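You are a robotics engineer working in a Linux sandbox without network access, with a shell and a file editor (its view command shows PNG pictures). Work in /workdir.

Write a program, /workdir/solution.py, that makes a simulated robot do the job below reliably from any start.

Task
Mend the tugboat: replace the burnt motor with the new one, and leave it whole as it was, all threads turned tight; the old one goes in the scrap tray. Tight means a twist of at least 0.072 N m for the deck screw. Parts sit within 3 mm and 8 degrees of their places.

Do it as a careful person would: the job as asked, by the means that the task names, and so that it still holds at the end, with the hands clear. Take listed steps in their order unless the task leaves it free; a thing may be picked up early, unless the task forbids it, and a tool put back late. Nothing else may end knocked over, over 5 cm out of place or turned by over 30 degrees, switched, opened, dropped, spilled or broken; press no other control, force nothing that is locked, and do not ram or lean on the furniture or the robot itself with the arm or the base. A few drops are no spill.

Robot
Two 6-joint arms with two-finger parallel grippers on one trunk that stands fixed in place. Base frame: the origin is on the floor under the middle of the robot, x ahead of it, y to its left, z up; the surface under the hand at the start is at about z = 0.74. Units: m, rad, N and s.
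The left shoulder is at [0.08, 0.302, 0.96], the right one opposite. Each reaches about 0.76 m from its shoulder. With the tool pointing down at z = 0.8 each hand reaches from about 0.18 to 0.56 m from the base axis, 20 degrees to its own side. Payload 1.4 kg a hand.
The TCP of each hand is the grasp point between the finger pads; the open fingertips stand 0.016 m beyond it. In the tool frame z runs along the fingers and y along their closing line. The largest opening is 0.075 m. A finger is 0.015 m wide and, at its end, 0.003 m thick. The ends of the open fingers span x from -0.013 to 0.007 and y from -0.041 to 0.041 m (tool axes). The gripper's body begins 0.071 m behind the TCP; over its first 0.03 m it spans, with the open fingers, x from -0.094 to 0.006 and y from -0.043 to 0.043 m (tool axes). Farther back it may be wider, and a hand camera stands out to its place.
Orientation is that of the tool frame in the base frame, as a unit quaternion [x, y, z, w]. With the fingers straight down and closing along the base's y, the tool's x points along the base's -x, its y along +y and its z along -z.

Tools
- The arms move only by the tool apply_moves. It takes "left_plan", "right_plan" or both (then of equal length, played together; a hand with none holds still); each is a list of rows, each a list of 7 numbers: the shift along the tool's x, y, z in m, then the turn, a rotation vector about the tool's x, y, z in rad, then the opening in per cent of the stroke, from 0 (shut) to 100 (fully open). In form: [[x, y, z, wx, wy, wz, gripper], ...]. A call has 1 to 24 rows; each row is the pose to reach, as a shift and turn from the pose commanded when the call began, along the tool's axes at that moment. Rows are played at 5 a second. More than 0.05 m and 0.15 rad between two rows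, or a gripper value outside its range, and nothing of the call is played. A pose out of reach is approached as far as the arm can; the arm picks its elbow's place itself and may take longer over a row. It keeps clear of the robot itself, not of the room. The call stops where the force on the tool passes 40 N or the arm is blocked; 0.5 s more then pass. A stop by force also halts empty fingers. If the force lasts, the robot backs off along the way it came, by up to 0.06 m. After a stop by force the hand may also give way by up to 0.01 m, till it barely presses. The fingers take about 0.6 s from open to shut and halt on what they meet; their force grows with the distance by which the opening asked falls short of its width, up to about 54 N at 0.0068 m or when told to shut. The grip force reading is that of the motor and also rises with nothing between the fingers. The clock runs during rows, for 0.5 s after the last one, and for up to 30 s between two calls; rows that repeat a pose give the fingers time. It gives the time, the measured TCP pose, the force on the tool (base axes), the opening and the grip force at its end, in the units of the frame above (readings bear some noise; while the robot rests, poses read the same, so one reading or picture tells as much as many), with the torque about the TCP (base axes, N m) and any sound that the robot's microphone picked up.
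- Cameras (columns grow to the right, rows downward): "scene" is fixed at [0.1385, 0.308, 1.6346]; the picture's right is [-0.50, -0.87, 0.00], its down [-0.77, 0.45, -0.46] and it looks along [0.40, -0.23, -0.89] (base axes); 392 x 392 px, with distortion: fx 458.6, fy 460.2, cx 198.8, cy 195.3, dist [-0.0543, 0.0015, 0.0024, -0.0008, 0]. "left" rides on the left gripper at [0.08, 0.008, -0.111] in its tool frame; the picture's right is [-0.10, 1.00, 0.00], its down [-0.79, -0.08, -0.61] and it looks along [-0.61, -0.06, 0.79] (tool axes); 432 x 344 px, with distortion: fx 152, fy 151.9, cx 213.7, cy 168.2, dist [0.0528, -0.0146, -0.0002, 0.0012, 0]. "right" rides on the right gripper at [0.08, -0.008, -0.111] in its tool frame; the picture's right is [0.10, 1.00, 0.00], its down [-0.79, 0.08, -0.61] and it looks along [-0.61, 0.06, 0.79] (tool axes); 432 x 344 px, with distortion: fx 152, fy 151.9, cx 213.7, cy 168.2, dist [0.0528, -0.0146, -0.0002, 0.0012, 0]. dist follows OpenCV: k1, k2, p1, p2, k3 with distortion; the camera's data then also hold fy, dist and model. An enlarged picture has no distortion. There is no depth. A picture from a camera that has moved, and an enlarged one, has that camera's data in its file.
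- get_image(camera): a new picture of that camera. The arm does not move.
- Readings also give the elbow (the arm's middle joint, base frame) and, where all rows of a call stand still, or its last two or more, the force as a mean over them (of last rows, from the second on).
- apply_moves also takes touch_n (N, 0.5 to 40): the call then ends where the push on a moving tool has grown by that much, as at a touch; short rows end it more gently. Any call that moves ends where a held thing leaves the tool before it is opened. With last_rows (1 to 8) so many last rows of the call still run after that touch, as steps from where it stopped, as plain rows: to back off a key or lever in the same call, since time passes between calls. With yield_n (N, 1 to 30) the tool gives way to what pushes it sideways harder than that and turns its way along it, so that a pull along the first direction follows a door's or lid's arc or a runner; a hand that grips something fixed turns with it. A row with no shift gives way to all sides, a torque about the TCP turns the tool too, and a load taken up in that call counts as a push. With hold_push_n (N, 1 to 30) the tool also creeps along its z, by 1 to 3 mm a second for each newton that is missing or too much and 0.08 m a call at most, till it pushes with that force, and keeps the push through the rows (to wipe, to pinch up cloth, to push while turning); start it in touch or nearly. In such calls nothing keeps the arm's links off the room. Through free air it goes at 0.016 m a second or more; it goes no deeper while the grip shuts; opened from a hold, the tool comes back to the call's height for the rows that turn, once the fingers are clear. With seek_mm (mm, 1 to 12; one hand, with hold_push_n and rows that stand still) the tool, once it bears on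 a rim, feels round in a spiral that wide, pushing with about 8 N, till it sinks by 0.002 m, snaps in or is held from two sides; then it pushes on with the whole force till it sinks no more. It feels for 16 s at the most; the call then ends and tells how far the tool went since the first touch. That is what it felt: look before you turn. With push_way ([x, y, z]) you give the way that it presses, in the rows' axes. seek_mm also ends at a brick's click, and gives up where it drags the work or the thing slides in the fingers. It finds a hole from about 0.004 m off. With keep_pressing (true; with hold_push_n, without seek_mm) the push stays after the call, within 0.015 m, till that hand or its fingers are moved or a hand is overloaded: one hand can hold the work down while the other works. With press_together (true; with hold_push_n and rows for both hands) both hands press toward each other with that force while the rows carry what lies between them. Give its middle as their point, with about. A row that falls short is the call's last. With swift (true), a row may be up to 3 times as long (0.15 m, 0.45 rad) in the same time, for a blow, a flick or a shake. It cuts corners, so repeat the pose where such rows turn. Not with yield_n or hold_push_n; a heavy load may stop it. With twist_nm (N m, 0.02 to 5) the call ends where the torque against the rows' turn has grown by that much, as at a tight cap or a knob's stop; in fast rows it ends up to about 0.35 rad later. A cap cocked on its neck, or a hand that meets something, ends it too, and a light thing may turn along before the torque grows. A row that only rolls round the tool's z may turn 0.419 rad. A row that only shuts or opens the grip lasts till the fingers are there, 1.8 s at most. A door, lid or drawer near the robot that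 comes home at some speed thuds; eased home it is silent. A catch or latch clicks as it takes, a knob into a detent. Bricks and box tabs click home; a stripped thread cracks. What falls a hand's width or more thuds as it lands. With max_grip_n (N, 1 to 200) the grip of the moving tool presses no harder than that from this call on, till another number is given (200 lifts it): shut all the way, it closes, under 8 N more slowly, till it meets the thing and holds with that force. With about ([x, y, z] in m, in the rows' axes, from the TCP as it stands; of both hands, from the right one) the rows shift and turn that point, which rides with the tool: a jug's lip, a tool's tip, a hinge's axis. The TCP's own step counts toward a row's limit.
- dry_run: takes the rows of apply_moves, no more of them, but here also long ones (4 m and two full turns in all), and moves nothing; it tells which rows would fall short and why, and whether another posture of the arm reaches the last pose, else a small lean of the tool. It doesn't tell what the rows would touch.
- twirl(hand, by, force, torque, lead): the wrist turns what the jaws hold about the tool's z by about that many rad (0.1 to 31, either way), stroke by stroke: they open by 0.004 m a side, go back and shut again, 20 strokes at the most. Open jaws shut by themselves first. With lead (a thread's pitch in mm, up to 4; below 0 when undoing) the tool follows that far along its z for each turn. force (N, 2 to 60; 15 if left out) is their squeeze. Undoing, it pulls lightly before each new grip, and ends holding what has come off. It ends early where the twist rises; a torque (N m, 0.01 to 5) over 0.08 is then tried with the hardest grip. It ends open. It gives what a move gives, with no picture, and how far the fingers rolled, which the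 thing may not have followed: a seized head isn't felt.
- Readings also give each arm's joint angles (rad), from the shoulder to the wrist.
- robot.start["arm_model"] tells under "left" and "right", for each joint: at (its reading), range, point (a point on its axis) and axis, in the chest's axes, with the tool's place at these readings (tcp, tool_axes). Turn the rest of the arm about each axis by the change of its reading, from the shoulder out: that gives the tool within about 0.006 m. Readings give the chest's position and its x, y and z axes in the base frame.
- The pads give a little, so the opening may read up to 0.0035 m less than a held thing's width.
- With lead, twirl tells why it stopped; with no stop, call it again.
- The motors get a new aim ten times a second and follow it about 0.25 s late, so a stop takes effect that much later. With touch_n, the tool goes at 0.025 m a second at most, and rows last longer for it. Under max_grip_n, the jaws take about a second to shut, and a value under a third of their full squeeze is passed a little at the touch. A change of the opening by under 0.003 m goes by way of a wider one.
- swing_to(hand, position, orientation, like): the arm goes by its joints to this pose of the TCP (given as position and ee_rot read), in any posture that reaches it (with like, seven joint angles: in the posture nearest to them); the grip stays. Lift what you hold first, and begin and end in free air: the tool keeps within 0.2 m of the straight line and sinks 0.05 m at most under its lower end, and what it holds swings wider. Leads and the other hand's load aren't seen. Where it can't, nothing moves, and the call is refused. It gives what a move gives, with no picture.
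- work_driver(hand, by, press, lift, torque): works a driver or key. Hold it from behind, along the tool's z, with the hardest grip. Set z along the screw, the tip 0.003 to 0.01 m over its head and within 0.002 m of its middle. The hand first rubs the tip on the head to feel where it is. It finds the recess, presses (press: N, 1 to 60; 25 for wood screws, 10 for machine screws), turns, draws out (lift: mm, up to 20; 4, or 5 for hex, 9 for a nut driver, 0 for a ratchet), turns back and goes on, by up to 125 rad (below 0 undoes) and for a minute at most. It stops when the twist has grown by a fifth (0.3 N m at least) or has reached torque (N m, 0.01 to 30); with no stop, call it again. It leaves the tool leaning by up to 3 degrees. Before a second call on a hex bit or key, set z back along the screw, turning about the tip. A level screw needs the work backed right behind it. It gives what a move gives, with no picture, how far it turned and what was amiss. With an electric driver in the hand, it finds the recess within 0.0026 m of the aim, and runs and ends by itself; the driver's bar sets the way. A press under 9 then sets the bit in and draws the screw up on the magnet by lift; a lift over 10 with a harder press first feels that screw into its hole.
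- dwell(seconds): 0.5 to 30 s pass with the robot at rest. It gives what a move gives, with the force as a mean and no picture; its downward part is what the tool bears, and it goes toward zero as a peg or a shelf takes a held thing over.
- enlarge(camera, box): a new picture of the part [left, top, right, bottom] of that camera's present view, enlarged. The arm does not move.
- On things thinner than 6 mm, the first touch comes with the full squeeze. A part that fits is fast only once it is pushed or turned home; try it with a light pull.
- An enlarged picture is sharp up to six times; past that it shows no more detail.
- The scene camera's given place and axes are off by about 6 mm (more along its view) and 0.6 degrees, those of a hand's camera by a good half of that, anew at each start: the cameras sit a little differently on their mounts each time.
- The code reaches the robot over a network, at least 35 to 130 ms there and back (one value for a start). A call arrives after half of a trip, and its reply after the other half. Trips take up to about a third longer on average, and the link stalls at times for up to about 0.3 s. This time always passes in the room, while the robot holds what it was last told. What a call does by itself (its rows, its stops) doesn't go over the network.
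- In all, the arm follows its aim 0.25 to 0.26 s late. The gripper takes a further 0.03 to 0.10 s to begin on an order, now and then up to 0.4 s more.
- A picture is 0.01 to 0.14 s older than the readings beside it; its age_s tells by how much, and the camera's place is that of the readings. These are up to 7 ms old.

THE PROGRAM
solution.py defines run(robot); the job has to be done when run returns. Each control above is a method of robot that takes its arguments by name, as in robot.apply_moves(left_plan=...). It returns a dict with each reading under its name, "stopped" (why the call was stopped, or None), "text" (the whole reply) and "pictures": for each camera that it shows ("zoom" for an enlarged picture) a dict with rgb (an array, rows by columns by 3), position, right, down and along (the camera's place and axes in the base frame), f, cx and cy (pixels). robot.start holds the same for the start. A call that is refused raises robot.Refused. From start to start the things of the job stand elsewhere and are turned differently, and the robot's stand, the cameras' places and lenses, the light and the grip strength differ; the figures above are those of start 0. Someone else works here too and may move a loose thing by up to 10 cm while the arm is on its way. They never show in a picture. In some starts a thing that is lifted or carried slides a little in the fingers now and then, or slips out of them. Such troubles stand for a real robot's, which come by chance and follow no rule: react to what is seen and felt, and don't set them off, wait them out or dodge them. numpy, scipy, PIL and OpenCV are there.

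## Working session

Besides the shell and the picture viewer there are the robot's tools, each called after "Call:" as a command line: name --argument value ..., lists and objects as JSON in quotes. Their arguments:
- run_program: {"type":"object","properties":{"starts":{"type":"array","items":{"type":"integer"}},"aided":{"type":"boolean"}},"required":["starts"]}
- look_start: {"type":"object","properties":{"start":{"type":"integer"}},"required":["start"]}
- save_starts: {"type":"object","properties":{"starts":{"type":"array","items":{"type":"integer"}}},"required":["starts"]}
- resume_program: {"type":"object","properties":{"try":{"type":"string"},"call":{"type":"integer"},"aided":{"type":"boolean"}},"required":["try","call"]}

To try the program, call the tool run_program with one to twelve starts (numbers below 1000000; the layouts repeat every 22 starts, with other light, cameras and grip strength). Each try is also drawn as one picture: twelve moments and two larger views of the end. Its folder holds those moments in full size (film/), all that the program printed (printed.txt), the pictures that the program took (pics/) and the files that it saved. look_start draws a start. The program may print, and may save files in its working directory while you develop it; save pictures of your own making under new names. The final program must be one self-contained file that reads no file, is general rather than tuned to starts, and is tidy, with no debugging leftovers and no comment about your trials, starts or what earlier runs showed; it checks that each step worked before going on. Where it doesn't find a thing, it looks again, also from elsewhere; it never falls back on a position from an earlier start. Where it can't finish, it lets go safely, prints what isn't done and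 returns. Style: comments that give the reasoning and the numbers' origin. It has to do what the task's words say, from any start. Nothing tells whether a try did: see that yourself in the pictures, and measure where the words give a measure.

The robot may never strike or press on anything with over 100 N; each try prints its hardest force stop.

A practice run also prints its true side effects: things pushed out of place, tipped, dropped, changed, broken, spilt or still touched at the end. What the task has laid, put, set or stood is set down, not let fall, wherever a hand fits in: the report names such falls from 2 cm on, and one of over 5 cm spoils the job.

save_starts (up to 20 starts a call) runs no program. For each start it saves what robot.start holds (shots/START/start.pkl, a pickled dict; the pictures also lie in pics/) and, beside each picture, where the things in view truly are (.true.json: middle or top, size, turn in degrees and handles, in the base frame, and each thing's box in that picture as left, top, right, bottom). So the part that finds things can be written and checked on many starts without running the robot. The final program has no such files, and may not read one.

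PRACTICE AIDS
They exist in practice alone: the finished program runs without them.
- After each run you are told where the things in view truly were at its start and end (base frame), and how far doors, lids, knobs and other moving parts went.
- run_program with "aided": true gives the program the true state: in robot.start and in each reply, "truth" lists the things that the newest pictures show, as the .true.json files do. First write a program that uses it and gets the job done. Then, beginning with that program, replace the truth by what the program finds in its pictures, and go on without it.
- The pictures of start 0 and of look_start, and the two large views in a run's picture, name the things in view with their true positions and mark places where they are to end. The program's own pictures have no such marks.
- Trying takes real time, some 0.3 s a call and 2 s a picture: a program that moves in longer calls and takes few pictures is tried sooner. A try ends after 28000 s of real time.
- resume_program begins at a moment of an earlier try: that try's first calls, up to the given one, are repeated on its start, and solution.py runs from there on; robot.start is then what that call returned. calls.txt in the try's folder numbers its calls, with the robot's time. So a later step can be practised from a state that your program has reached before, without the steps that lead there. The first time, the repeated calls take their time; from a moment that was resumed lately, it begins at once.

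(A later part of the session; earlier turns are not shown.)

```bash
cd /workdir/dev; cat src/c_vision*
```

```text
# ------------------------------------------------------------------------------------------------------------ vision

class Body:
    """A shape at a pose, with how far (3 x mm, 3 x rad, in its own axes) a fit may expect it to be from there."""

    def __init__(self, shape, T, spread=0., riders=()):
        self.shape, self.T, self.expected = shape, T.copy(), T.copy()
        self.spread = np.maximum(np.broadcast_to(spread, 6), 1e-6)
        self.riders = [(shape, np.eye(4)), *riders]  # further shapes that are fixed to this one
        self.seen = self.matched = 0

    def edges(self, eye):
        found = []
        for shape, T in self.riders:
            e = shape.edges(apply(inv(self.T @ T), eye))
            found.append(np.c_[apply(T, e[:, :3]), e[:, 3:6] @ T[:3, :3].T, e[:, 6:9] @ T[:3, :3].T, e[:, 9:]])
        return np.vstack(found)

    def hides(self, points, eye, grow):
        back = [(shape, inv(self.T @ T)) for shape, T in self.riders]
        return np.any([shape.hides(apply(T, points), apply(T, eye), grow) for shape, T in back], axis=0)

    @property
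    def share(self):
        """The share of its edge points in view that the last fit laid on colour steps."""
        return self.matched / max(self.seen, 20)


class View:
    """An undistorted picture, its camera's pose, and the bodies that may hide parts of what is fitted in it."""
    PAD = 160  # px; room for the widest slide, turn and zoom together

    def __init__(self, picture, camera, screens=()):
        self.rgb, self.f, self.centre = picture['rgb'], picture['f'], np.array([picture['cx'], picture['cy']])
        self.smooth = cv2.GaussianBlur(self.rgb.astype('f4'), (0, 0), .8)
        self.camera, self.screens, self.maps = camera.copy(), list(screens), {}

    def pixels(self, points):
        c = apply(inv(self.camera), points)
        return self.centre + self.f * c[..., :2] / np.maximum(c[..., 2:], 1)

    def rays(self, pixels):
        return unit(np.insert((np.asarray(pixels, float) - self.centre) / self.f, 2, 1, -1) @ self.camera[:3, :3].T)

    def on_level(self, pixels, z):
        rays = self.rays(pixels)
        return self.camera[:3, 3] + rays * (z - self.camera[2, 3]) / rays[..., 2:]

    def shows(self, points, bodies=(), grow=-.7):
        u = self.pixels(points)
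        shown = (u > 2).all(1) & (u < np.array(self.rgb.shape[1::-1]) - 3).all(1)
        for body in (*bodies, *self.screens):
            shown[shown] = ~body.hides(points[shown], self.camera[:3, 3], grow if body in bodies else max(grow, 1.))
        return shown

    def sample(self, pixels):
        return cv2.remap(self.smooth, pixels.astype('f4'), None, cv2.INTER_LINEAR, borderMode=cv2.BORDER_REPLICATE)

    def outline(self, body, bodies):
        """A body's visible edge points (in its own frame), with their pixels, outward normals and colour weights."""
        e = body.edges(self.camera[:3, 3])
        e = e[self.shows(apply(body.T, e[:, :3]), bodies)]
        u, along, out = (self.pixels(apply(body.T, e[:, :3] + .1 * d)) for d in (0, e[:, 3:6], e[:, 6:9]))
        normal = unit(along - u)[:, ::-1] * [-1, 1]
        return e[:, :3], u, normal * np.where((normal * (out - u)).sum(1) < 0, -1, 1)[:, None], e[:, 9:]

    def matches(self, body, bodies, span):
        """For each edge point the pixel of the nearest clear colour step, and a weight (0 if there is none)."""
        points, u, normal, colour = self.outline(body, bodies)
        if not len(u):
            return points, u, normal, np.zeros(0)
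        across = u[:, None] + np.arange(-span - 3, span + 4)[:, None] * normal[:, None]
        profile = np.mean([self.sample(across + a * normal[:, None, ::-1] * [-1, 1]) for a in (-1, 0, 1)], axis=0)
        f = (profile * colour[:, None]).sum(2)
        step = (f[:, :-4] + 2 * f[:, 1:-3] - 2 * f[:, 3:-1] - f[:, 4:]) / 3
        step /= 60 + .5 * np.percentile(profile.max(2), 75, axis=1)[:, None]  # alike in dim and in bright light
        s, mid, i = np.arange(-span, span + 1), step[:, 1:-1], np.arange(len(u))
        peaks = (mid >= step[:, :-2]) & (mid > step[:, 2:]) & (mid > .05)  # weaker steps are grain or soft shadows
        merit = np.where(peaks, np.sqrt(np.abs(mid)) * np.exp(-.5 * (s / (.8 * span)) ** 2), 0)
        k = merit.argmax(1)
        a, b, c = step[i, k], step[i, k + 1], step[i, k + 2]
        offset = s[k] + np.clip(.5 * (a - c) / np.minimum(a - 2 * b + c, -1e-9), -.5, .5)
        return points, u + normal * offset[:, None], normal, np.where(merit[i, k] > 0, np.clip(b / .15, 0, 1), 0)

    def step_map(self, colour, sector, stride):
        """The picture's steps in one colour and one of 16 directions, widened to the stride and padded for sliding."""
        key = (*colour, sector, stride)
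        if key not in self.maps:
            f, angle = (self.smooth @ colour).astype('f4'), sector * np.pi / 8
            step = -(np.cos(angle) * cv2.Sobel(f, -1, 1, 0) + np.sin(angle) * cv2.Sobel(f, -1, 0, 1)) / 3
            step = (step / (60 + .5 * cv2.blur(self.smooth.max(2), (9, 9))) - .02).clip(0, .15).astype('f4')
            step = cv2.GaussianBlur(cv2.dilate(step, np.ones((stride | 1, stride | 1), 'u1')), (0, 0), .5 + stride / 3)
            self.maps[key] = np.pad(step, self.PAD)
        return self.maps[key]

    def slide(self, bodies, reach, turns=(0,), zooms=(0,)):
        """Slide (by up to reach px), turn and scale the bodies' edges to where most of them lie on colour steps.

        Returns the score, the edge points, their best pixels and the scale.
        """
        found = [self.outline(body, bodies) for body in bodies]
        points = np.vstack([apply(body.T, f[0]) for body, f in zip(bodies, found)])
        u, normal, colour = (np.vstack([f[k] for f in found]) for k in (1, 2, 3))
        best = (0, points, u, 1)
        if len(u) < 10:
            return best
        stride = int(np.clip(reach / 12, 2, 5))
        reach, arm = int(min(reach, 80) / stride) * stride, u - u.mean(0)
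        sectors = np.round(np.arctan2(normal[:, 1], normal[:, 0]) * 8 / np.pi).astype(int) % 16
        maps = [self.step_map(c, sector, stride) for c, sector in zip(colour, sectors)]
        for turn, zoom in product(turns, zooms):
            moved = u + zoom * arm + np.radians(turn) * arm[:, ::-1] * [-1, 1]
            score = sum(m[y - reach:y + reach + 1:stride, x - reach:x + reach + 1:stride]
                        for m, (x, y) in zip(maps, np.round(moved).astype(int) + self.PAD)) / len(u)
            if score.max() > best[0]:
                shift = np.array(np.unravel_index(score.argmax(), score.shape))[::-1] * stride - reach
                best = (score.max(), points, moved + shift, 1 + zoom)
        return best

    def swing_camera(self, bodies, reach, **search):
        """Rough alignment that puts the error down to the camera."""
        score, points, pixels, scale = self.slide(bodies, reach, **search)
        if score:
            self.camera[:3, 3] += (self.camera[:3, 3] - points.mean(0)) * (1 / scale - 1)
            turn = Rotation.align_vectors(unit(points - self.camera[:3, 3]), self.rays(pixels))[0]
            self.camera[:3, :3] = turn.as_matrix() @ self.camera[:3, :3]

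    def place_body(self, body, reach, starts):
        """Rough alignment: shift a body by up to reach mm in x and y, from that of the start poses which fits best."""
        best = (0, body.T)
        reach *= self.f / np.linalg.norm(body.T[:3, 3] - self.camera[:3, 3])
        for body.T in starts:
            score, points, pixels, _ = self.slide([body], reach)
            if score > best[0]:
                best = (score, pose((self.on_level(pixels, points[:, 2:]) - points).mean(0)) @ body.T)
        body.T = body.expected = best[1]

    def fit(self, bodies, prior=None, pivot=None, expected=None, spans=(8, 5, 3, 2, 2)):
        """Move the bodies and the camera until the edges lie on the picture's colour steps (robust Gauss-Newton).

        The camera is taken to be off from the expected pose by a shift of the pivot and a turn about it, with the
        covariance prior; without one it is held. Returns that shift and turn, and their covariance after the fit.
        """
        prior = np.eye(6) * 1e-12 if prior is None else prior
        expected = self.camera if expected is None else expected
        mount = pose(expected[:3, 3] if pivot is None else pivot)
        lever = inv(mount) @ expected
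        change = difference(mount, self.camera @ inv(lever))
        scale = np.concatenate([np.sqrt(np.diag(prior))] + [body.spread for body in bodies])
        stiffness = np.diag(1 / scale ** 2)
        stiffness[:6, :6] = np.linalg.inv(prior)
        for span in spans:
            found = [self.matches(body, bodies, span) for body in bodies]
            for tolerance in np.maximum(1.2, span * np.array([1, .7, .5, .4])):
                offsets = [difference(np.eye(4), inv(body.expected) @ body.T) for body in bodies]
                H, pull = stiffness.copy(), -stiffness @ np.concatenate([change] + offsets)
                for k, (body, (local, goal, normal, weight)) in enumerate(zip(bodies, found), 1):
                    points = apply(body.T, local)
                    c = apply(inv(self.camera), points)
                    error = ((goal - self.pixels(points)) * normal).sum(1)
                    slope = np.c_[normal, -(normal * c[:, :2]).sum(1) / c[:, 2]] * self.f / c[:, 2:]
                    slope = slope @ self.camera[:3, :3].T
                    own = slope @ body.T[:3, :3]
                    J = np.zeros((len(points), len(scale)))
                    J[:, :6] = -np.c_[slope, np.cross(points - mount[:3, 3] - change[:3], slope)]
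                    J[:, 6 * k:6 * k + 6] = np.c_[own, np.cross(local, own)]
                    # Neighbouring points err alike, so each counts as good to 2 px only.
                    w = weight * np.clip(1 - (error / tolerance) ** 2, 0, 1) ** 2 / 2 ** 2
                    H += J.T @ (J * w[:, None])
                    pull += J.T @ (w * error)
                    body.seen, body.matched = len(points), int(((weight > 0) & (np.abs(error) < 1.5)).sum())
                covariance = np.linalg.inv(H * np.outer(scale, scale)) * np.outer(scale, scale)
                move = (covariance @ pull).reshape(-1, 6)
                change = change + move[0]
                self.camera = nudged(mount, change) @ lever
                for body, m in zip(bodies, move[1:]):
                    body.T = body.T @ nudged(np.eye(4), m)
        return change, covariance[:6, :6]


def camera_pose(picture):
    u, _, vt = np.linalg.svd(np.c_[picture['right'], picture['down'], picture['along']])
    return pose(1000 * np.array(picture['position']), u @ vt)


class Lens:
    def __init__(self, link, name):
        picture = link.robot.start['pictures'][name]
        self.link, self.name, self.pose = link, name, camera_pose(picture)
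        self.f, self.centre = picture['f'], np.array([picture['cx'], picture['cy']])
        self.size, self.checked = np.array(picture['rgb'].shape[1::-1], float), False

    def shoot(self, camera, points=None, margin=0., screens=()):
        """An enlarged picture that just holds the points and margin mm round them (without points: all there is)."""
        half, middle = self.size / 2, self.size / 2
        if points is not None:
            c = apply(inv(camera), np.atleast_2d(points))
            depth = np.maximum(c[:, 2:], 30)
            u, pad = self.centre + self.f * c[:, :2] / depth, self.f * margin / depth
            low, high = (u - pad).min(0).clip(0, self.size), (u + pad).max(0).clip(0, self.size)
            half = half * np.clip(((high - low) / self.size).max(), 1 / 6, 1)  # sharp up to six times
            middle = np.clip((low + high) / 2, half, self.size - half)
        reply = self.link.call('enlarge', camera=self.name, box=np.r_[middle - half, middle + half].tolist())
        return View(reply['pictures']['zoom'], camera, screens)
```

```bash
cd /workdir/dev; cat src/d_arm* src/e_bench*
```

```text
# -------------------------------------------------------------------------------------------------------------- arms

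class Link:
    """The robot, its newest readings, and the stand's pose in its base frame."""

    def __init__(self, robot):
        self.robot, self.reading = robot, robot.start
        self.stand = level(480, 100, 740)  # the middle of the table before the robot, until the stand is found

    def call(self, name, **arguments):
        reply = getattr(self.robot, name)(**arguments)
        if 'left_position' in reply:
            self.reading = reply
        return reply


class Chain:
    """An arm's kinematics in the base frame. Of the seven joints listed, the third is a dummy."""
    USED = [0, 1, 3, 4, 5, 6]

    def __init__(self, model, chest):
        self.zero, self.range = np.array(model['at'])[self.USED], np.array(model['range'])[self.USED]
        self.range[2, 0] = .5  # with a straighter elbow the arm no longer follows in and out
        self.points = apply(chest, 1000 * np.array(model['point'])[self.USED])
        self.axes = unit(np.array(model['axis'])[self.USED]) @ chest[:3, :3].T
        self.length = np.linalg.norm(np.diff(self.points[1:4], axis=0), axis=1).sum()  # upper arm and forearm
        axes = Rotation.from_matrix(np.array(model['tool_axes']).T).as_matrix()
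        self.tool = chest @ pose(1000 * np.array(model['tcp']), axes)

    def forward(self, q):
        """The tool's pose and its change per radian of each joint."""
        R, p, points, axes = np.eye(3), np.zeros(3), [], []
        for point, axis, angle in zip(self.points, self.axes, q - self.zero):
            points.append(R @ point + p)
            axes.append(R @ axis)
            R = R @ rot(axis * angle)
            p = points[-1] - R @ point
        T = pose(p, R) @ self.tool
        return T, np.r_[np.cross(axes, T[:3, 3] - points).T, np.transpose(axes)]

    def solve(self, T, q=None):
        """Joint angles for a tool pose, or None if the arm is too short."""
        if q is None:
            wrist = apply(T, WRIST) - self.points[0]
            swing, across = -np.radians(bearing(wrist)), unit(np.array([-wrist[1], wrist[0], 0]))
            shoulder = rot(self.axes[0] * (swing - self.zero[0])) @ (self.points[1] - self.points[0])
            fourth = wrist + 74 * unit(across * (across @ T[:3, 2]) - T[:3, 2])  # that joint is 74 mm from the wrist
            if np.linalg.norm(fourth - shoulder) > self.length:
                return None
            # Start with the elbow up, the shoulder turned to the wrist, and the last joint making up the yaw.
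            q = np.array([swing, .7, 1.3, 1, 1.57, np.radians(hand_yaw(T)) + swing])
        weight = np.array([.005, .005, .005, 1, 1, 1])
        for _ in range(20):
            F, J = self.forward(q)
            error, J = difference(F, T) * weight, J * weight[:, None]
            if np.abs(error).max() < 3e-4:
                return (q + np.pi) % (2 * np.pi) - np.pi
            step = np.linalg.solve(J.T @ J + 2e-4 * np.eye(6), J.T @ error)
            q = q + step * min(1, .6 / np.abs(step).max())
            q[2] = max(q[2], .25)
        return None

    def margin(self, q):
        """How far the nearest joint is from its end, in rad. The elbow, which loses accuracy early, counts a third."""
        if q is None:
            return -1.
        return min(((q - self.range[:, 0]) / [1, 1, 3, 1, 1, 1]).min(), (self.range[:, 1] - q).min())


class Arm:
    """One arm with its camera. It takes true tool poses in the stand's frame and makes up for the arm's errors."""
    # Friction keeps each joint this far behind its command (rad), measured on slow moves in free air.
    LAG = np.array([2, 6, 4.5, 10, 11, 11]) * 1e-3
    STIFFNESS = np.array([320, 380, 350, 20, 20, 10])  # N m/rad, measured by pressing on the table
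    # What the readings may be off by: the stand's pose (3 x mm, 3 x rad), each joint's zero, and the play of each
    # joint, which changes sides with its motion (rad).
    DOUBT = np.r_[10, 10, 6, .003, .003, .02, .012, .012, .015, .025, .025, .03, .003, .002, .002, .003, .003, .005]
    DRIFT = np.array([2, 1.5, 1.5, 2, 2.5, 3]) * 1e-3  # what that leaves unexplained from one look to the next

    def __init__(self, link, name):
        self.link, self.name, self.lens = link, name, Lens(link, name)
        start = link.robot.start
        axes = Rotation.from_matrix(np.array(start['chest axes']).T).as_matrix()
        self.chain = Chain(start['arm_model'][name], pose(1000 * np.array(start['chest position']), axes))
        self.eye = inv(self.read) @ self.lens.pose
        self.errors, self.doubt, self.looked_at = np.zeros(18), np.diag(self.DOUBT ** 2), self.q
        self.command, self.planned, self.sides, self.lost = self.read, self.q, np.zeros(6), False
        self.aim, self.opening, self.trim = self.true, 75., np.zeros(3)
        # The part in the hand (name, pose in the tool frame), how it is held, and its pose when it was taken.
        self.load = self.grip = self.taken = None

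    def value(self, key):
        return self.link.reading[f'{self.name}_{key}']

    @property
    def read(self):
        return pose(1000 * np.array(self.value('position')), Rotation.from_quat(self.value('ee_rot')).as_matrix())

    @property
    def q(self):
        return np.array(self.value('joint angles'))[Chain.USED]

    @property
    def gap(self):
        return 1000 * self.value('finger_gap')

    @property
    def true(self):
        return inv(self.link.stand) @ nudged(self.read, self.effect(self.q) @ self.errors)

    @property
    def shoulder(self):
        return apply(inv(self.link.stand), self.chain.points[0])

    @property
    def astray(self):
        """The way from the fingertips to where they were sent."""
        return apply(self.aim, TIP) - apply(self.true, TIP)

    @property
    def unsure(self):
        """By how many mm the tool's place is in doubt."""
        H = self.effect(self.q)[:3]
        return np.sqrt(np.trace(H @ self.doubt @ H.T))

    def effect(self, q):
        """How each of the errors shifts and turns the tool, in the base frame."""
        T, J = self.chain.forward(q)
        shift = np.eye(6)
        shift[:3, 3:] = np.cross(np.eye(3), T[:3, 3] - self.link.stand[:3, 3]).T
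        return np.c_[shift, J, J * self.sides]

    def joints(self, T, q=None):
        """The joint readings at which the tool is truly at T (None if it can't be), and the pose read there."""
        T = read = self.link.stand @ T
        near = self.q if q is None else q
        for _ in range(1 if q is not None else 2):
            read = nudged(T, -self.effect(near) @ self.errors)
            q = self.chain.solve(read, q)
            if q is None:
                break
            near = q
        return q, read

    def margin(self, *poses):
        """The least joint margin over these poses; none where the wrist would come close to the robot's trunk."""
        worst = 9.
        for T in poses:
            wrist = apply(self.link.stand @ T, WRIST - 34 * UP)
            worst = min(worst, self.chain.margin(self.joints(T)[0]) if wrist[0] > 170 else -1)
            if worst < 0:
                break
        return worst

    def pose_at(self, q):
        return inv(self.link.stand) @ nudged(self.chain.forward(q)[0], self.effect(q) @ self.errors)

    def follow(self, poses, push=0., free=True, lead=.8, **options):
        """Move through the poses, one a row. Returns the replies' texts.

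        Each joint is commanded ahead by lead times its lag, and by as much as it yields when the fingertips press
        down with push N (one number, or one for each pose). A free move ends in the air, so what it misses by tells
        how far the robot's command is from the one kept here.
        """
        rows, size = [], 2.5 if options.get('swift') else 1
        for T, force in zip(poses, np.broadcast_to(push, len(poses))):
            q, read = self.joints(T, self.planned)
            if self.chain.margin(q) < 0:
                raise Failed(f'the {self.name} arm does not reach')
            # Under 0.9 rad at the elbow the hand trails its readings by up to 20 mm, unless it goes at 0.1 rad/s.
            slow = abs(min(q[2], .9) - min(self.planned[2], .9)) / .02
            self.sides = np.clip(self.sides + 4 * (q - self.planned) / self.LAG, -1, 1)
            self.planned, self.aim, J = q, T, self.chain.forward(q)[1]
            torques = J.T @ np.r_[-UP, np.cross(read[:3, :3] @ TIP, -UP)] * force / 1000
            command = pose(self.trim) @ nudged(read, J @ (lead * self.sides * self.LAG + torques / self.STIFFNESS))
            rows += between((rows or [self.command])[-1], command, 48 * size, .147 * size, slow)  # a row's limits
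        text = ''
        for k in range(0, len(rows), 24):
            steps = [inv(self.command) @ T for T in rows[k:k + 24]]
            plan = [[*(T[:3, 3] / 1000).tolist(), *rotvec(T).tolist(), self.opening / .75] for T in steps]
            reply = self.link.call('apply_moves', **{self.name + '_plan': plan}, **options)
            text += reply['text'] + '\n'
            self.command = rows[k:k + 24][-1]
            slipped = self.load and self.gap < self.grip.width - 3.5
            if slipped or reply['stopped'] or 'out of reach' in reply['text']:
                self.command, self.planned, self.aim, self.lost = self.read, self.q, self.true, True
                if slipped:
                    raise Slipped(f'the {self.load[0]} has slipped out of the fingers')
                return text + 'cut short'
        if free and not np.any(push):
            self.command = nudged(self.command, (.9 if self.lost else .2) * difference(read, self.read))
            self.lost = False
        return text

    def press(self, force, start=0.):
        """Press down (below 0: pull up) with about this force in N, from the height at which the tool now is."""
        T = raised(self.aim, -self.astray[2])
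        forces = np.linspace(start, force, 2 + int(abs(force - start) / 3))[1:]
        return self.follow([T] * len(forces), forces, free=False, lead=0)

    def move(self, T, step=20., **options):
        return self.follow(between(self.aim, T, step) + [T], **options)

    def creep(self, T, step=3.):
        """Go on to T, making up for most of what the last move missed by (part of that is chance, some 0.5 mm)."""
        self.trim = np.clip(self.trim + .7 * self.link.stand[:3, :3] @ self.astray, -4, 4)
        return self.move(T, step, free=False)

    def jaws(self, opening, force=None):
        """Set the opening in mm. The command stays as it is, so the hand goes on pressing if it was."""
        self.opening = float(opening)
        plan = [[0, 0, 0, 0, 0, 0, self.opening / .75]] * (3 if force else 2)
        limit = {'max_grip_n': force} if force else {}
        return self.link.call('apply_moves', **{self.name + '_plan': plan}, **limit)['text']

    def screens(self):
        """The hand and its load, as things that stand in the way of a camera."""
        load = [(SHAPES[self.load[0]], self.load[1])] if self.load else []
        return [Body(hand_shape(self.gap), self.true, riders=load)]

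    def limbs(self):
        """Upper arm, forearm, wrist and camera stalk as thick beams."""
        shoulder, elbow = apply(inv(self.link.stand), [self.chain.points[1], 1000 * np.array(self.value('elbow'))])
        wrist, palm, camera = apply(self.true, [(-30, 0, -240), (-44, 0, -120), (70, 0, -120)])
        beams = ((shoulder, elbow, 50), (elbow, wrist, 55), (wrist, palm, 60), (palm, camera, 40))
        return Body(Shape(solids=[Solid(np.vstack([end + box(*[(-r, r)] * 3) for end in ends])) for *ends, r in beams]),
                    np.eye(4))

    def outline(self):
        """Points on the hand and its load that would touch something first, in the tool frame."""
        if self.load:
            return np.r_[hand_points(self.gap), apply(self.load[1], SHAPES[self.load[0]].corners)]
        return hand_points(self.opening)

    def shoot(self, points=None, margin=0., screens=()):
        return self.lens.shoot(self.true @ self.eye, points, margin, [*self.screens(), *screens])

    def calibrate(self):
        """Find where the camera really sits on the hand, from how it sees the fingers at two openings."""
        shots = []
        for opening in (25, 75):
            self.jaws(opening, 200)
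            fingers = Body(Shape([hand_shape((self.gap + opening) / 2).fixed]), np.eye(4))
            shots.append((self.lens.shoot(self.eye, box((-25, 6), (-50, 50), (-24, 16)), 4), fingers))
        view, fingers = shots[0]
        view.swing_camera([fingers], 16)
        # The camera's tilt is known better than its place, so the shift found is put down to the place.
        place = TIP + self.eye[:3, :3] @ view.camera[:3, :3].T @ (view.camera[:3, 3] - TIP)
        change = np.r_[place - self.eye[:3, 3], 0, 0, 0]

        def misfit(change):
            errors = [change / [2, 2, 2, .004, .004, .004]]
            for (view, _), (points, goal, normal, weight) in zip(shots, found):
                view.camera = nudged(self.eye, change)
                errors.append(((goal - view.pixels(points)) * normal).sum(1)[weight > 0])
            return np.concatenate(errors)
        for span in (8, 4, 3):
            for view, _ in shots:
                view.camera = nudged(self.eye, change)
            found = [view.matches(fingers, [], span) for view, fingers in shots]
            change = least_squares(misfit, change, loss='cauchy', f_scale=.6, x_scale=[1, 1, 1] + [1e-3] * 3).x
        self.eye = nudged(self.eye, change)

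    def learn(self, view, bodies):
        """Fit a view of this hand's camera and update the errors by it (a Kalman step). False if it fits badly."""
        q, doubt = self.q, self.doubt.copy()
        doubt[6:12, 6:12] += np.diag(self.DRIFT ** 2 + (.008 * (q - self.looked_at)) ** 2)
        H = np.kron(np.eye(2), self.link.stand[:3, :3].T) @ self.effect(q)
        prior, expected, starts = H @ doubt @ H.T, self.true @ self.eye, [body.T for body in bodies]
        for wide in ((True,) if self.unsure > 6 else (False, True)):
            view.camera = expected.copy()
            for body, T in zip(bodies, starts):
                body.T = T
            if wide:
                view.swing_camera(bodies, min(60, .16 * view.f), turns=range(-6, 7, 2), zooms=np.linspace(-.08, .08, 5))
            else:
                view.swing_camera(bodies, 10)
            change, left = view.fit(bodies, prior, self.true[:3, 3], expected)
            if sum(b.matched for b in bodies) > max(40, .55 * sum(b.seen for b in bodies)):
                gain = doubt @ H.T @ np.linalg.inv(prior)
                self.errors = self.errors + gain @ change
                self.doubt, self.looked_at = doubt - gain @ (prior - left) @ gain.T, q
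                self.aim = self.aim @ inv(expected @ inv(self.eye)) @ self.true
                return True
        view.camera = expected
< truncated lines 286-300 >
...re = np.zeros((2, *self.PLACES.shape[:2]), bool)

    def cells(self, points):
        cells = np.round((points[..., :2] - self.PLACES[0, 0, :2]) / self.CELL).astype(int)
        return tuple(np.moveaxis(cells.clip(0, np.array(self.seen.shape) - 1), -1, 0))

    def cover(self, corners, grow=0.):
        """The cells under a convex thing, grown by so many mm."""
        outline = cv2.convexHull(np.column_stack(self.cells(corners)[::-1]).astype('i4'))
        cells = cv2.fillConvexPoly(np.zeros(self.seen.shape, 'u1'), outline, 1)
        return self.distance(cells == 0) <= grow

    def distance(self, cells):
        """For each of these cells, how far the nearest other one is, in mm."""
        return self.CELL * cv2.distanceTransform(cells.astype('u1'), cv2.DIST_L2, 5).clip(0, 999)

    def add(self, view, known):
        """Enter what a view shows between the known bodies. Returns the cells in which it shows something else."""
        places = self.PLACES.reshape(-1, 3)
        shown = view.shows(places + .5 * UP, known, 4).reshape(self.seen.shape)
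        shown &= unit(view.camera[:3, 3] - self.PLACES)[..., 2] > .4  # a flatter look smears things too much
        sample = shown & (self.bare | ~self.seen) & (np.linalg.norm(self.PLACES, axis=2) < 300)
        if sample.sum() < 200:
            return np.zeros_like(shown)
        colour = view.sample(view.pixels(self.PLACES))
        tint = colour / (colour.sum(2, keepdims=True) + 1)  # a shadow leaves the tint as it is
        other = np.linalg.norm(tint - np.median(tint[sample], axis=0), axis=2) > .05
        other = cv2.medianBlur(other.astype('u1'), 3) > 0
        self.seen |= shown
        self.bare[shown] = ~other[shown]
        return shown & other

    def spots(self, cells, width, count):
        """The places where a patch of about this width stands out most from its surroundings."""
        core, round_it = (cv2.GaussianBlur(cells.astype('f4'), (0, 0), width / self.CELL * k) for k in (.3, .8))
        merit = core - 1.5 * round_it
        peaks = (merit == cv2.dilate(merit, np.ones((int(width / self.CELL) | 1,) * 2, 'u1'))) & (merit > .08)
        return self.PLACES[peaks][np.argsort(-merit[peaks])][:count]


class Bench:
    """What is known of the things on the table, how to find them, and how to move among them."""
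    RESTS = {'left': ((270, 430, 980), 30), 'right': ((260, -300, 980), 0)}  # base frame; out of the other arm's way
    HULL_PLAY = (1, 1, .2, .002, .002, .015)  # in the stand's chocks
    LIKENESS = .58  # share of a thing's edges that have to show; look-alikes stay under a half

    def __init__(self, robot):
        self.link = Link(robot)
        self.left, self.right = Arm(self.link, 'left'), Arm(self.link, 'right')
        self.scene, self.chart = Lens(self.link, 'scene'), Chart()
        self.hull = None  # its pose, once the stand is found
        self.fitted = {'wheelhouse', 'deck', 'clip', 'burnt motor'}
        self.crooked = {}  # poses in the hull of those of them that do not sit right
        self.loose = {}  # poses of the things that lie on the table
        self.out = {self.left, self.right}  # arms that are neither at rest nor holding the boat

    def boat(self):
        closed = 'deck' in self.fitted
        parts = sorted(self.fitted & {'deck', 'wheelhouse'} if closed else self.fitted)
        return Body(CLOSED_HULL if closed else OPEN_HULL, self.hull, self.HULL_PLAY,
                    [(SHAPES[name], HOME[name]) for name in parts])

    def known(self, without=()):
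        fixed = [] if self.hull is None else [Body(STAND, np.eye(4)), self.boat()]
        return fixed + [Body(SHAPES[name], T) for name, T in self.loose.items() if name not in without]

    def screens(self, camera_arm=None):
        """What of the robot may stand in a camera's way."""
        return [body for arm in (self.left, self.right) if arm is not camera_arm
                for body in (*arm.screens(), arm.limbs())]

    def look(self, arm):
        """Measure the hand's pose against the stand and the boat. Returns whether that worked."""
        stand, boat, *others = self.known()
        view = arm.shoot(np.r_[STAND.corners, gunwale(60)], 6 + 2 * arm.unsure, self.screens(arm) + others)
        if arm.learn(view, [stand, boat]):
            self.hull = boat.T
            return True
        return False

    # Moving

    def heights(self, without=()):
        """How high the things on the table may reach, for each cell of the chart."""
        bare, heights = self.chart.bare.copy(), np.zeros(self.chart.bare.shape)
        for body in self.known():
            bare |= self.chart.cover(apply(body.T, body.shape.corners), 15)
        for body in self.known(without):
            for shape, T in body.riders:
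                for solid in shape.solids:
                    corners = apply(body.T @ T, solid.corners)
                    top = corners[:, 2].max() * self.chart.cover(corners, 3)
                    if shape is TRAY:
                        top[self.chart.cover(apply(body.T, TRAY_FLOOR))] = TRAY_FLOOR[0, 2]
                    heights = np.maximum(heights, top)
        # The arms keep clear of the robot's own frame, up to 170 mm ahead and 865 mm high (found with dry runs).
        heights[apply(self.link.stand, self.chart.PLACES)[..., 0] < 175] = 870 - self.link.stand[2, 3]
        # Other things count as tall as the screwdriver's handle; behind the boat they may rise like the leaflet.
        leaflet = 2.7 * self.chart.distance(~bare) * (self.chart.PLACES[..., 0] > 60)
        other = ~bare & (self.chart.seen | (leaflet > 0))
        return np.maximum(heights, cv2.dilate(other * leaflet.clip(34, 280), np.ones((3, 3))))

    def clearance(self, T, points, heights):
        points = apply(T, points)
        return (points[:, 2] - heights[self.chart.cells(points)]).min()

    def travel(self, arm, goal, opening=None):
        """Go to a pose by the joints, as low as clears everything, so that a part that slips out does not fall far."""
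        for other in self.out - {arm}:
            self.rest(other)
        self.out.add(arm)
        self.swing(arm, goal, opening)

    def swing(self, arm, goal, opening=None):
        arm.opening, arm.trim = arm.opening if opening is None else opening, np.zeros(3)
        start, end = arm.planned, arm.joints(goal)[0]
        if arm.chain.margin(end) < 0:
            raise Failed(f'the {arm.name} arm does not reach')
        heights, points, s, best = self.heights(), arm.outline(), np.linspace(0, 1, 60)[:, None], (-np.inf, None)
        for lift in (0, .04, .08, .12, .17, .23, .3, .4, .5):  # rad at the shoulder, taken back at the wrist
            path = start + (end - start) * (s if lift == 0 else ((s - .12) / .76).clip(0, 1))
            path += lift * (np.minimum(s, 1 - s) / .18).clip(0, 1) * [0, -1, 0, 1, 0, 0]
            poses = [arm.pose_at(q) for q in path.clip(*(arm.chain.range + [.01, -.01]).T)]
            clear = [self.clearance(T, points, heights) for T in poses]
            spare = min(clear) - min(14, clear[0] - 2, clear[-1] - 2)
            if spare > best[0] + 1 or spare > 0:
                best = spare, poses
            if spare > 0:
                break
        spare, poses = best
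        if spare < -25:  # up to this, the heights may just be on the safe side
            raise Failed(f'there is no clear way for the {arm.name} hand')
        rows = [arm.aim]
        for T, following in zip(poses, poses[1:]):
            if (np.array(miss(rows[-1], following)) > ((16, 5) if arm.load else (30, 7))).any():
                rows.append(T)
        if 'cut short' in arm.follow(rows[1:] + [goal] * 2) and miss(arm.true, goal)[0] > 30:
            raise Failed(f'the {arm.name} arm was stopped on its way')

    def rest(self, arm):
        place, yaw = self.RESTS[arm.name]
        self.out.discard(arm)
        self.swing(arm, inv(self.link.stand) @ pose(place, down(yaw)))

    # Finding

    def scene_view(self):
        """The table in the scene camera, whose pose is corrected by the stand where that shows."""
        expected, screens = inv(self.link.stand) @ self.scene.pose, self.screens()
        if self.hull is not None and not self.scene.checked:
            bodies = self.known()[:2]
            view = self.scene.shoot(expected, STAND.corners, 40, screens)
            view.swing_camera(bodies, 25 * view.f / np.linalg.norm(expected[:3, 3]))
            view.fit(bodies, np.diag([6, 6, 6, .01, .01, .01]) ** 2, expected=expected)
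            if bodies[0].share > .6:
                expected, self.scene.pose, self.scene.checked = view.camera, self.link.stand @ view.camera, True
        return self.scene.shoot(expected, box((-260, 260), (-400, 300), (0,)), 0, screens)

    def lookout(self, arm, place):
        """A pose from which the hand's camera sees this place just short of the fingertips, from 260 mm above it."""
        way = place - arm.shoulder[:2]
        for pitch in (25, 15, 35, 5, 45, 55):
            ray = np.r_[unit(way) * np.tan(np.radians(pitch + 15)), -1]
            axes = down(bearing(way), pitch)
            T = tool_at(np.r_[place, 0] - 260 * ray, axes, arm.eye[:3, 3])
            if arm.margin(T) > .05 and (self.hull is None or self.clearance(T, arm.outline(), self.heights()) > 15):
                return T
        return None

    def views(self):
        """Wide views of the table and the lenses that took them: first those for which no arm has to move."""
        for arm in self.out:
            yield arm.lens, arm.shoot(screens=self.screens(arm))
        yield self.scene, self.scene_view()
        for arm, place in ((self.left, (-110, 60)), (self.left, (110, 60)),
                           (self.right, (-110, -200)), (self.right, (110, -200))):
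            T = self.lookout(arm, place)
            if T is not None:
                self.travel(arm, T)
                if self.hull is not None:
                    self.look(arm)
                yield arm.lens, arm.shoot(screens=self.screens(arm))
        for arm in list(self.out):
            self.rest(arm)
        yield self.scene, self.scene_view()

    def match(self, lens, view, shape, T, reach, yaws, known, riders=()):
        """Fit a shape that lies within reach mm of T, in an enlarged part of a view. Returns its share and pose."""
        corners, near = apply(T, shape.corners), len(yaws) < 9
        if not near:  # it may be turned any way
            corners = post(*T[:2, 3], np.linalg.norm(shape.corners[:, :2], axis=1).max(), 0, corners[:, 2].max())
        view = lens.shoot(view.camera, corners, reach + 4, [*view.screens, *known])
        # Where a hand's own pose is in doubt, the thing may seem to float or to lean. Only the tray is large enough
        # to tell its height by its size.
        doubt = max([1] + [.7 * arm.unsure for arm in (self.left, self.right) if arm.lens is lens])
        heights = range(-12, 13, 4) if near and shape is TRAY else (0,)
        body = Body(shape, T, (8, 8, .5 + doubt, .01 + doubt / 300, .01 + doubt / 300, .2), riders)
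        view.place_body(body, reach, [raised(T, z) @ level(yaw=yaw) for z, yaw in product(heights, yaws)])
        view.fit([body], spans=(12, 8, 5, 3, 2) if doubt > 3 or len(heights) > 1 else (6, 4, 3, 2))
        return body.share * (body.seen > .4 * len(body.edges(view.camera[:3, 3]))), body.T

    def search(self, shape, places, reach, riders=()):
        """The pose of a shape that stands near one of the places that a view suggests, or None if no view shows it."""
        for lens, view in self.views():
            known, best = self.known(), (0, None)
            for place in places(view):
                start = level(*place[:2], -shape.corners[:, 2].min())
                share, T = self.match(lens, view, shape, start, reach, range(0, 360, 8), known, riders)
                if share > best[0] and not any(body.hides(T[None, :3, 3] * [1, 1, 0] + 2 * UP, T[:3, 3] + 99 * UP, 0)[0]
                                               for body in known if body.shape is not TRAY):
                    best = share, T
                if best[0] > .75:
                    break
            if best[0] > self.LIKENESS:
                return best[1]
        return None

    def find(self, name):
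        """Look for a loose thing among the unexplained patches of about its size."""
        shape, before = SHAPES[name], self.loose.pop(name, np.eye(4))
        width = np.sqrt(np.ptp(shape.corners[:, :2], axis=0).prod())

        def patches(view):
            return view.on_level(view.pixels(self.chart.spots(self.chart.add(view, self.known()), width, 5)), 10)
        T = self.search(shape, patches, 8 + .35 * width)
        if T is None:
            raise Failed(f'the {name} is not to be seen standing on the table')
        turned = name in ('wheelhouse', 'clip') and abs(heading(inv(before) @ T)) > 90  # their ends look alike
        self.loose[name] = level(*T[:2, 3], -shape.corners[:, 2].min(), heading(T) + 180 * turned)

    def locate(self, arm, name, reach):
        """Measure a loose thing afresh with a hand's camera. Returns whether it is within reach mm of where it was."""
        T, view = self.loose[name], Viewpoint(arm.true @ arm.eye, arm.screens() + self.screens(arm))
        start = level(*T[:3, 3], heading(T))
        share, T = self.match(arm.lens, view, SHAPES[name], start, reach, range(-16, 17, 8), self.known([name]))
        if share > self.LIKENESS:
            self.loose[name] = level(*T[:3, 3], heading(T))
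        return share > self.LIKENESS

    def find_stand(self):
        """Look for the boat under the largest blue patches, one of which is the roof of its wheelhouse."""
        def roofs(view):
            tint = view.smooth / (view.smooth.sum(2, keepdims=True) + 30)
            blue = (tint[..., 2] > tint[..., 1] + .06) & (tint[..., 2] > tint[..., 0] + .12)
            _, _, sizes, middles = cv2.connectedComponentsWithStats(blue.astype('u1'))
            places = view.on_level(middles[1:][np.argsort(-sizes[1:, cv2.CC_STAT_AREA])[:8]], 84)
            return places[np.linalg.norm(places[:, :2], axis=1) < 300]
        riders = [(CLOSED_HULL, np.eye(4)), (DECK, HOME['deck']), (WHEELHOUSE, HOME['wheelhouse'])]
        T = self.search(STAND, roofs, 45, riders)
        if T is None:
            raise Failed('the boat is not to be seen')
        found = level(*T[:2, 3], 0, heading(T))
        self.link.stand, self.hull = self.link.stand @ found, np.eye(4)
        for arm in (self.left, self.right):
            arm.aim = inv(found) @ arm.aim

    def survey(self):
        """Chart the table round the stand, looking from more places while over a tenth of it is unseen."""
        near = self.chart.cover(box((-200, 200), (-300, 240), (0,))) & ~self.chart.cover(STAND.corners, 45)
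        for _, view in self.views():
            self.chart.add(view, self.known())
            if self.chart.seen[near].mean() > .9:
                break
```

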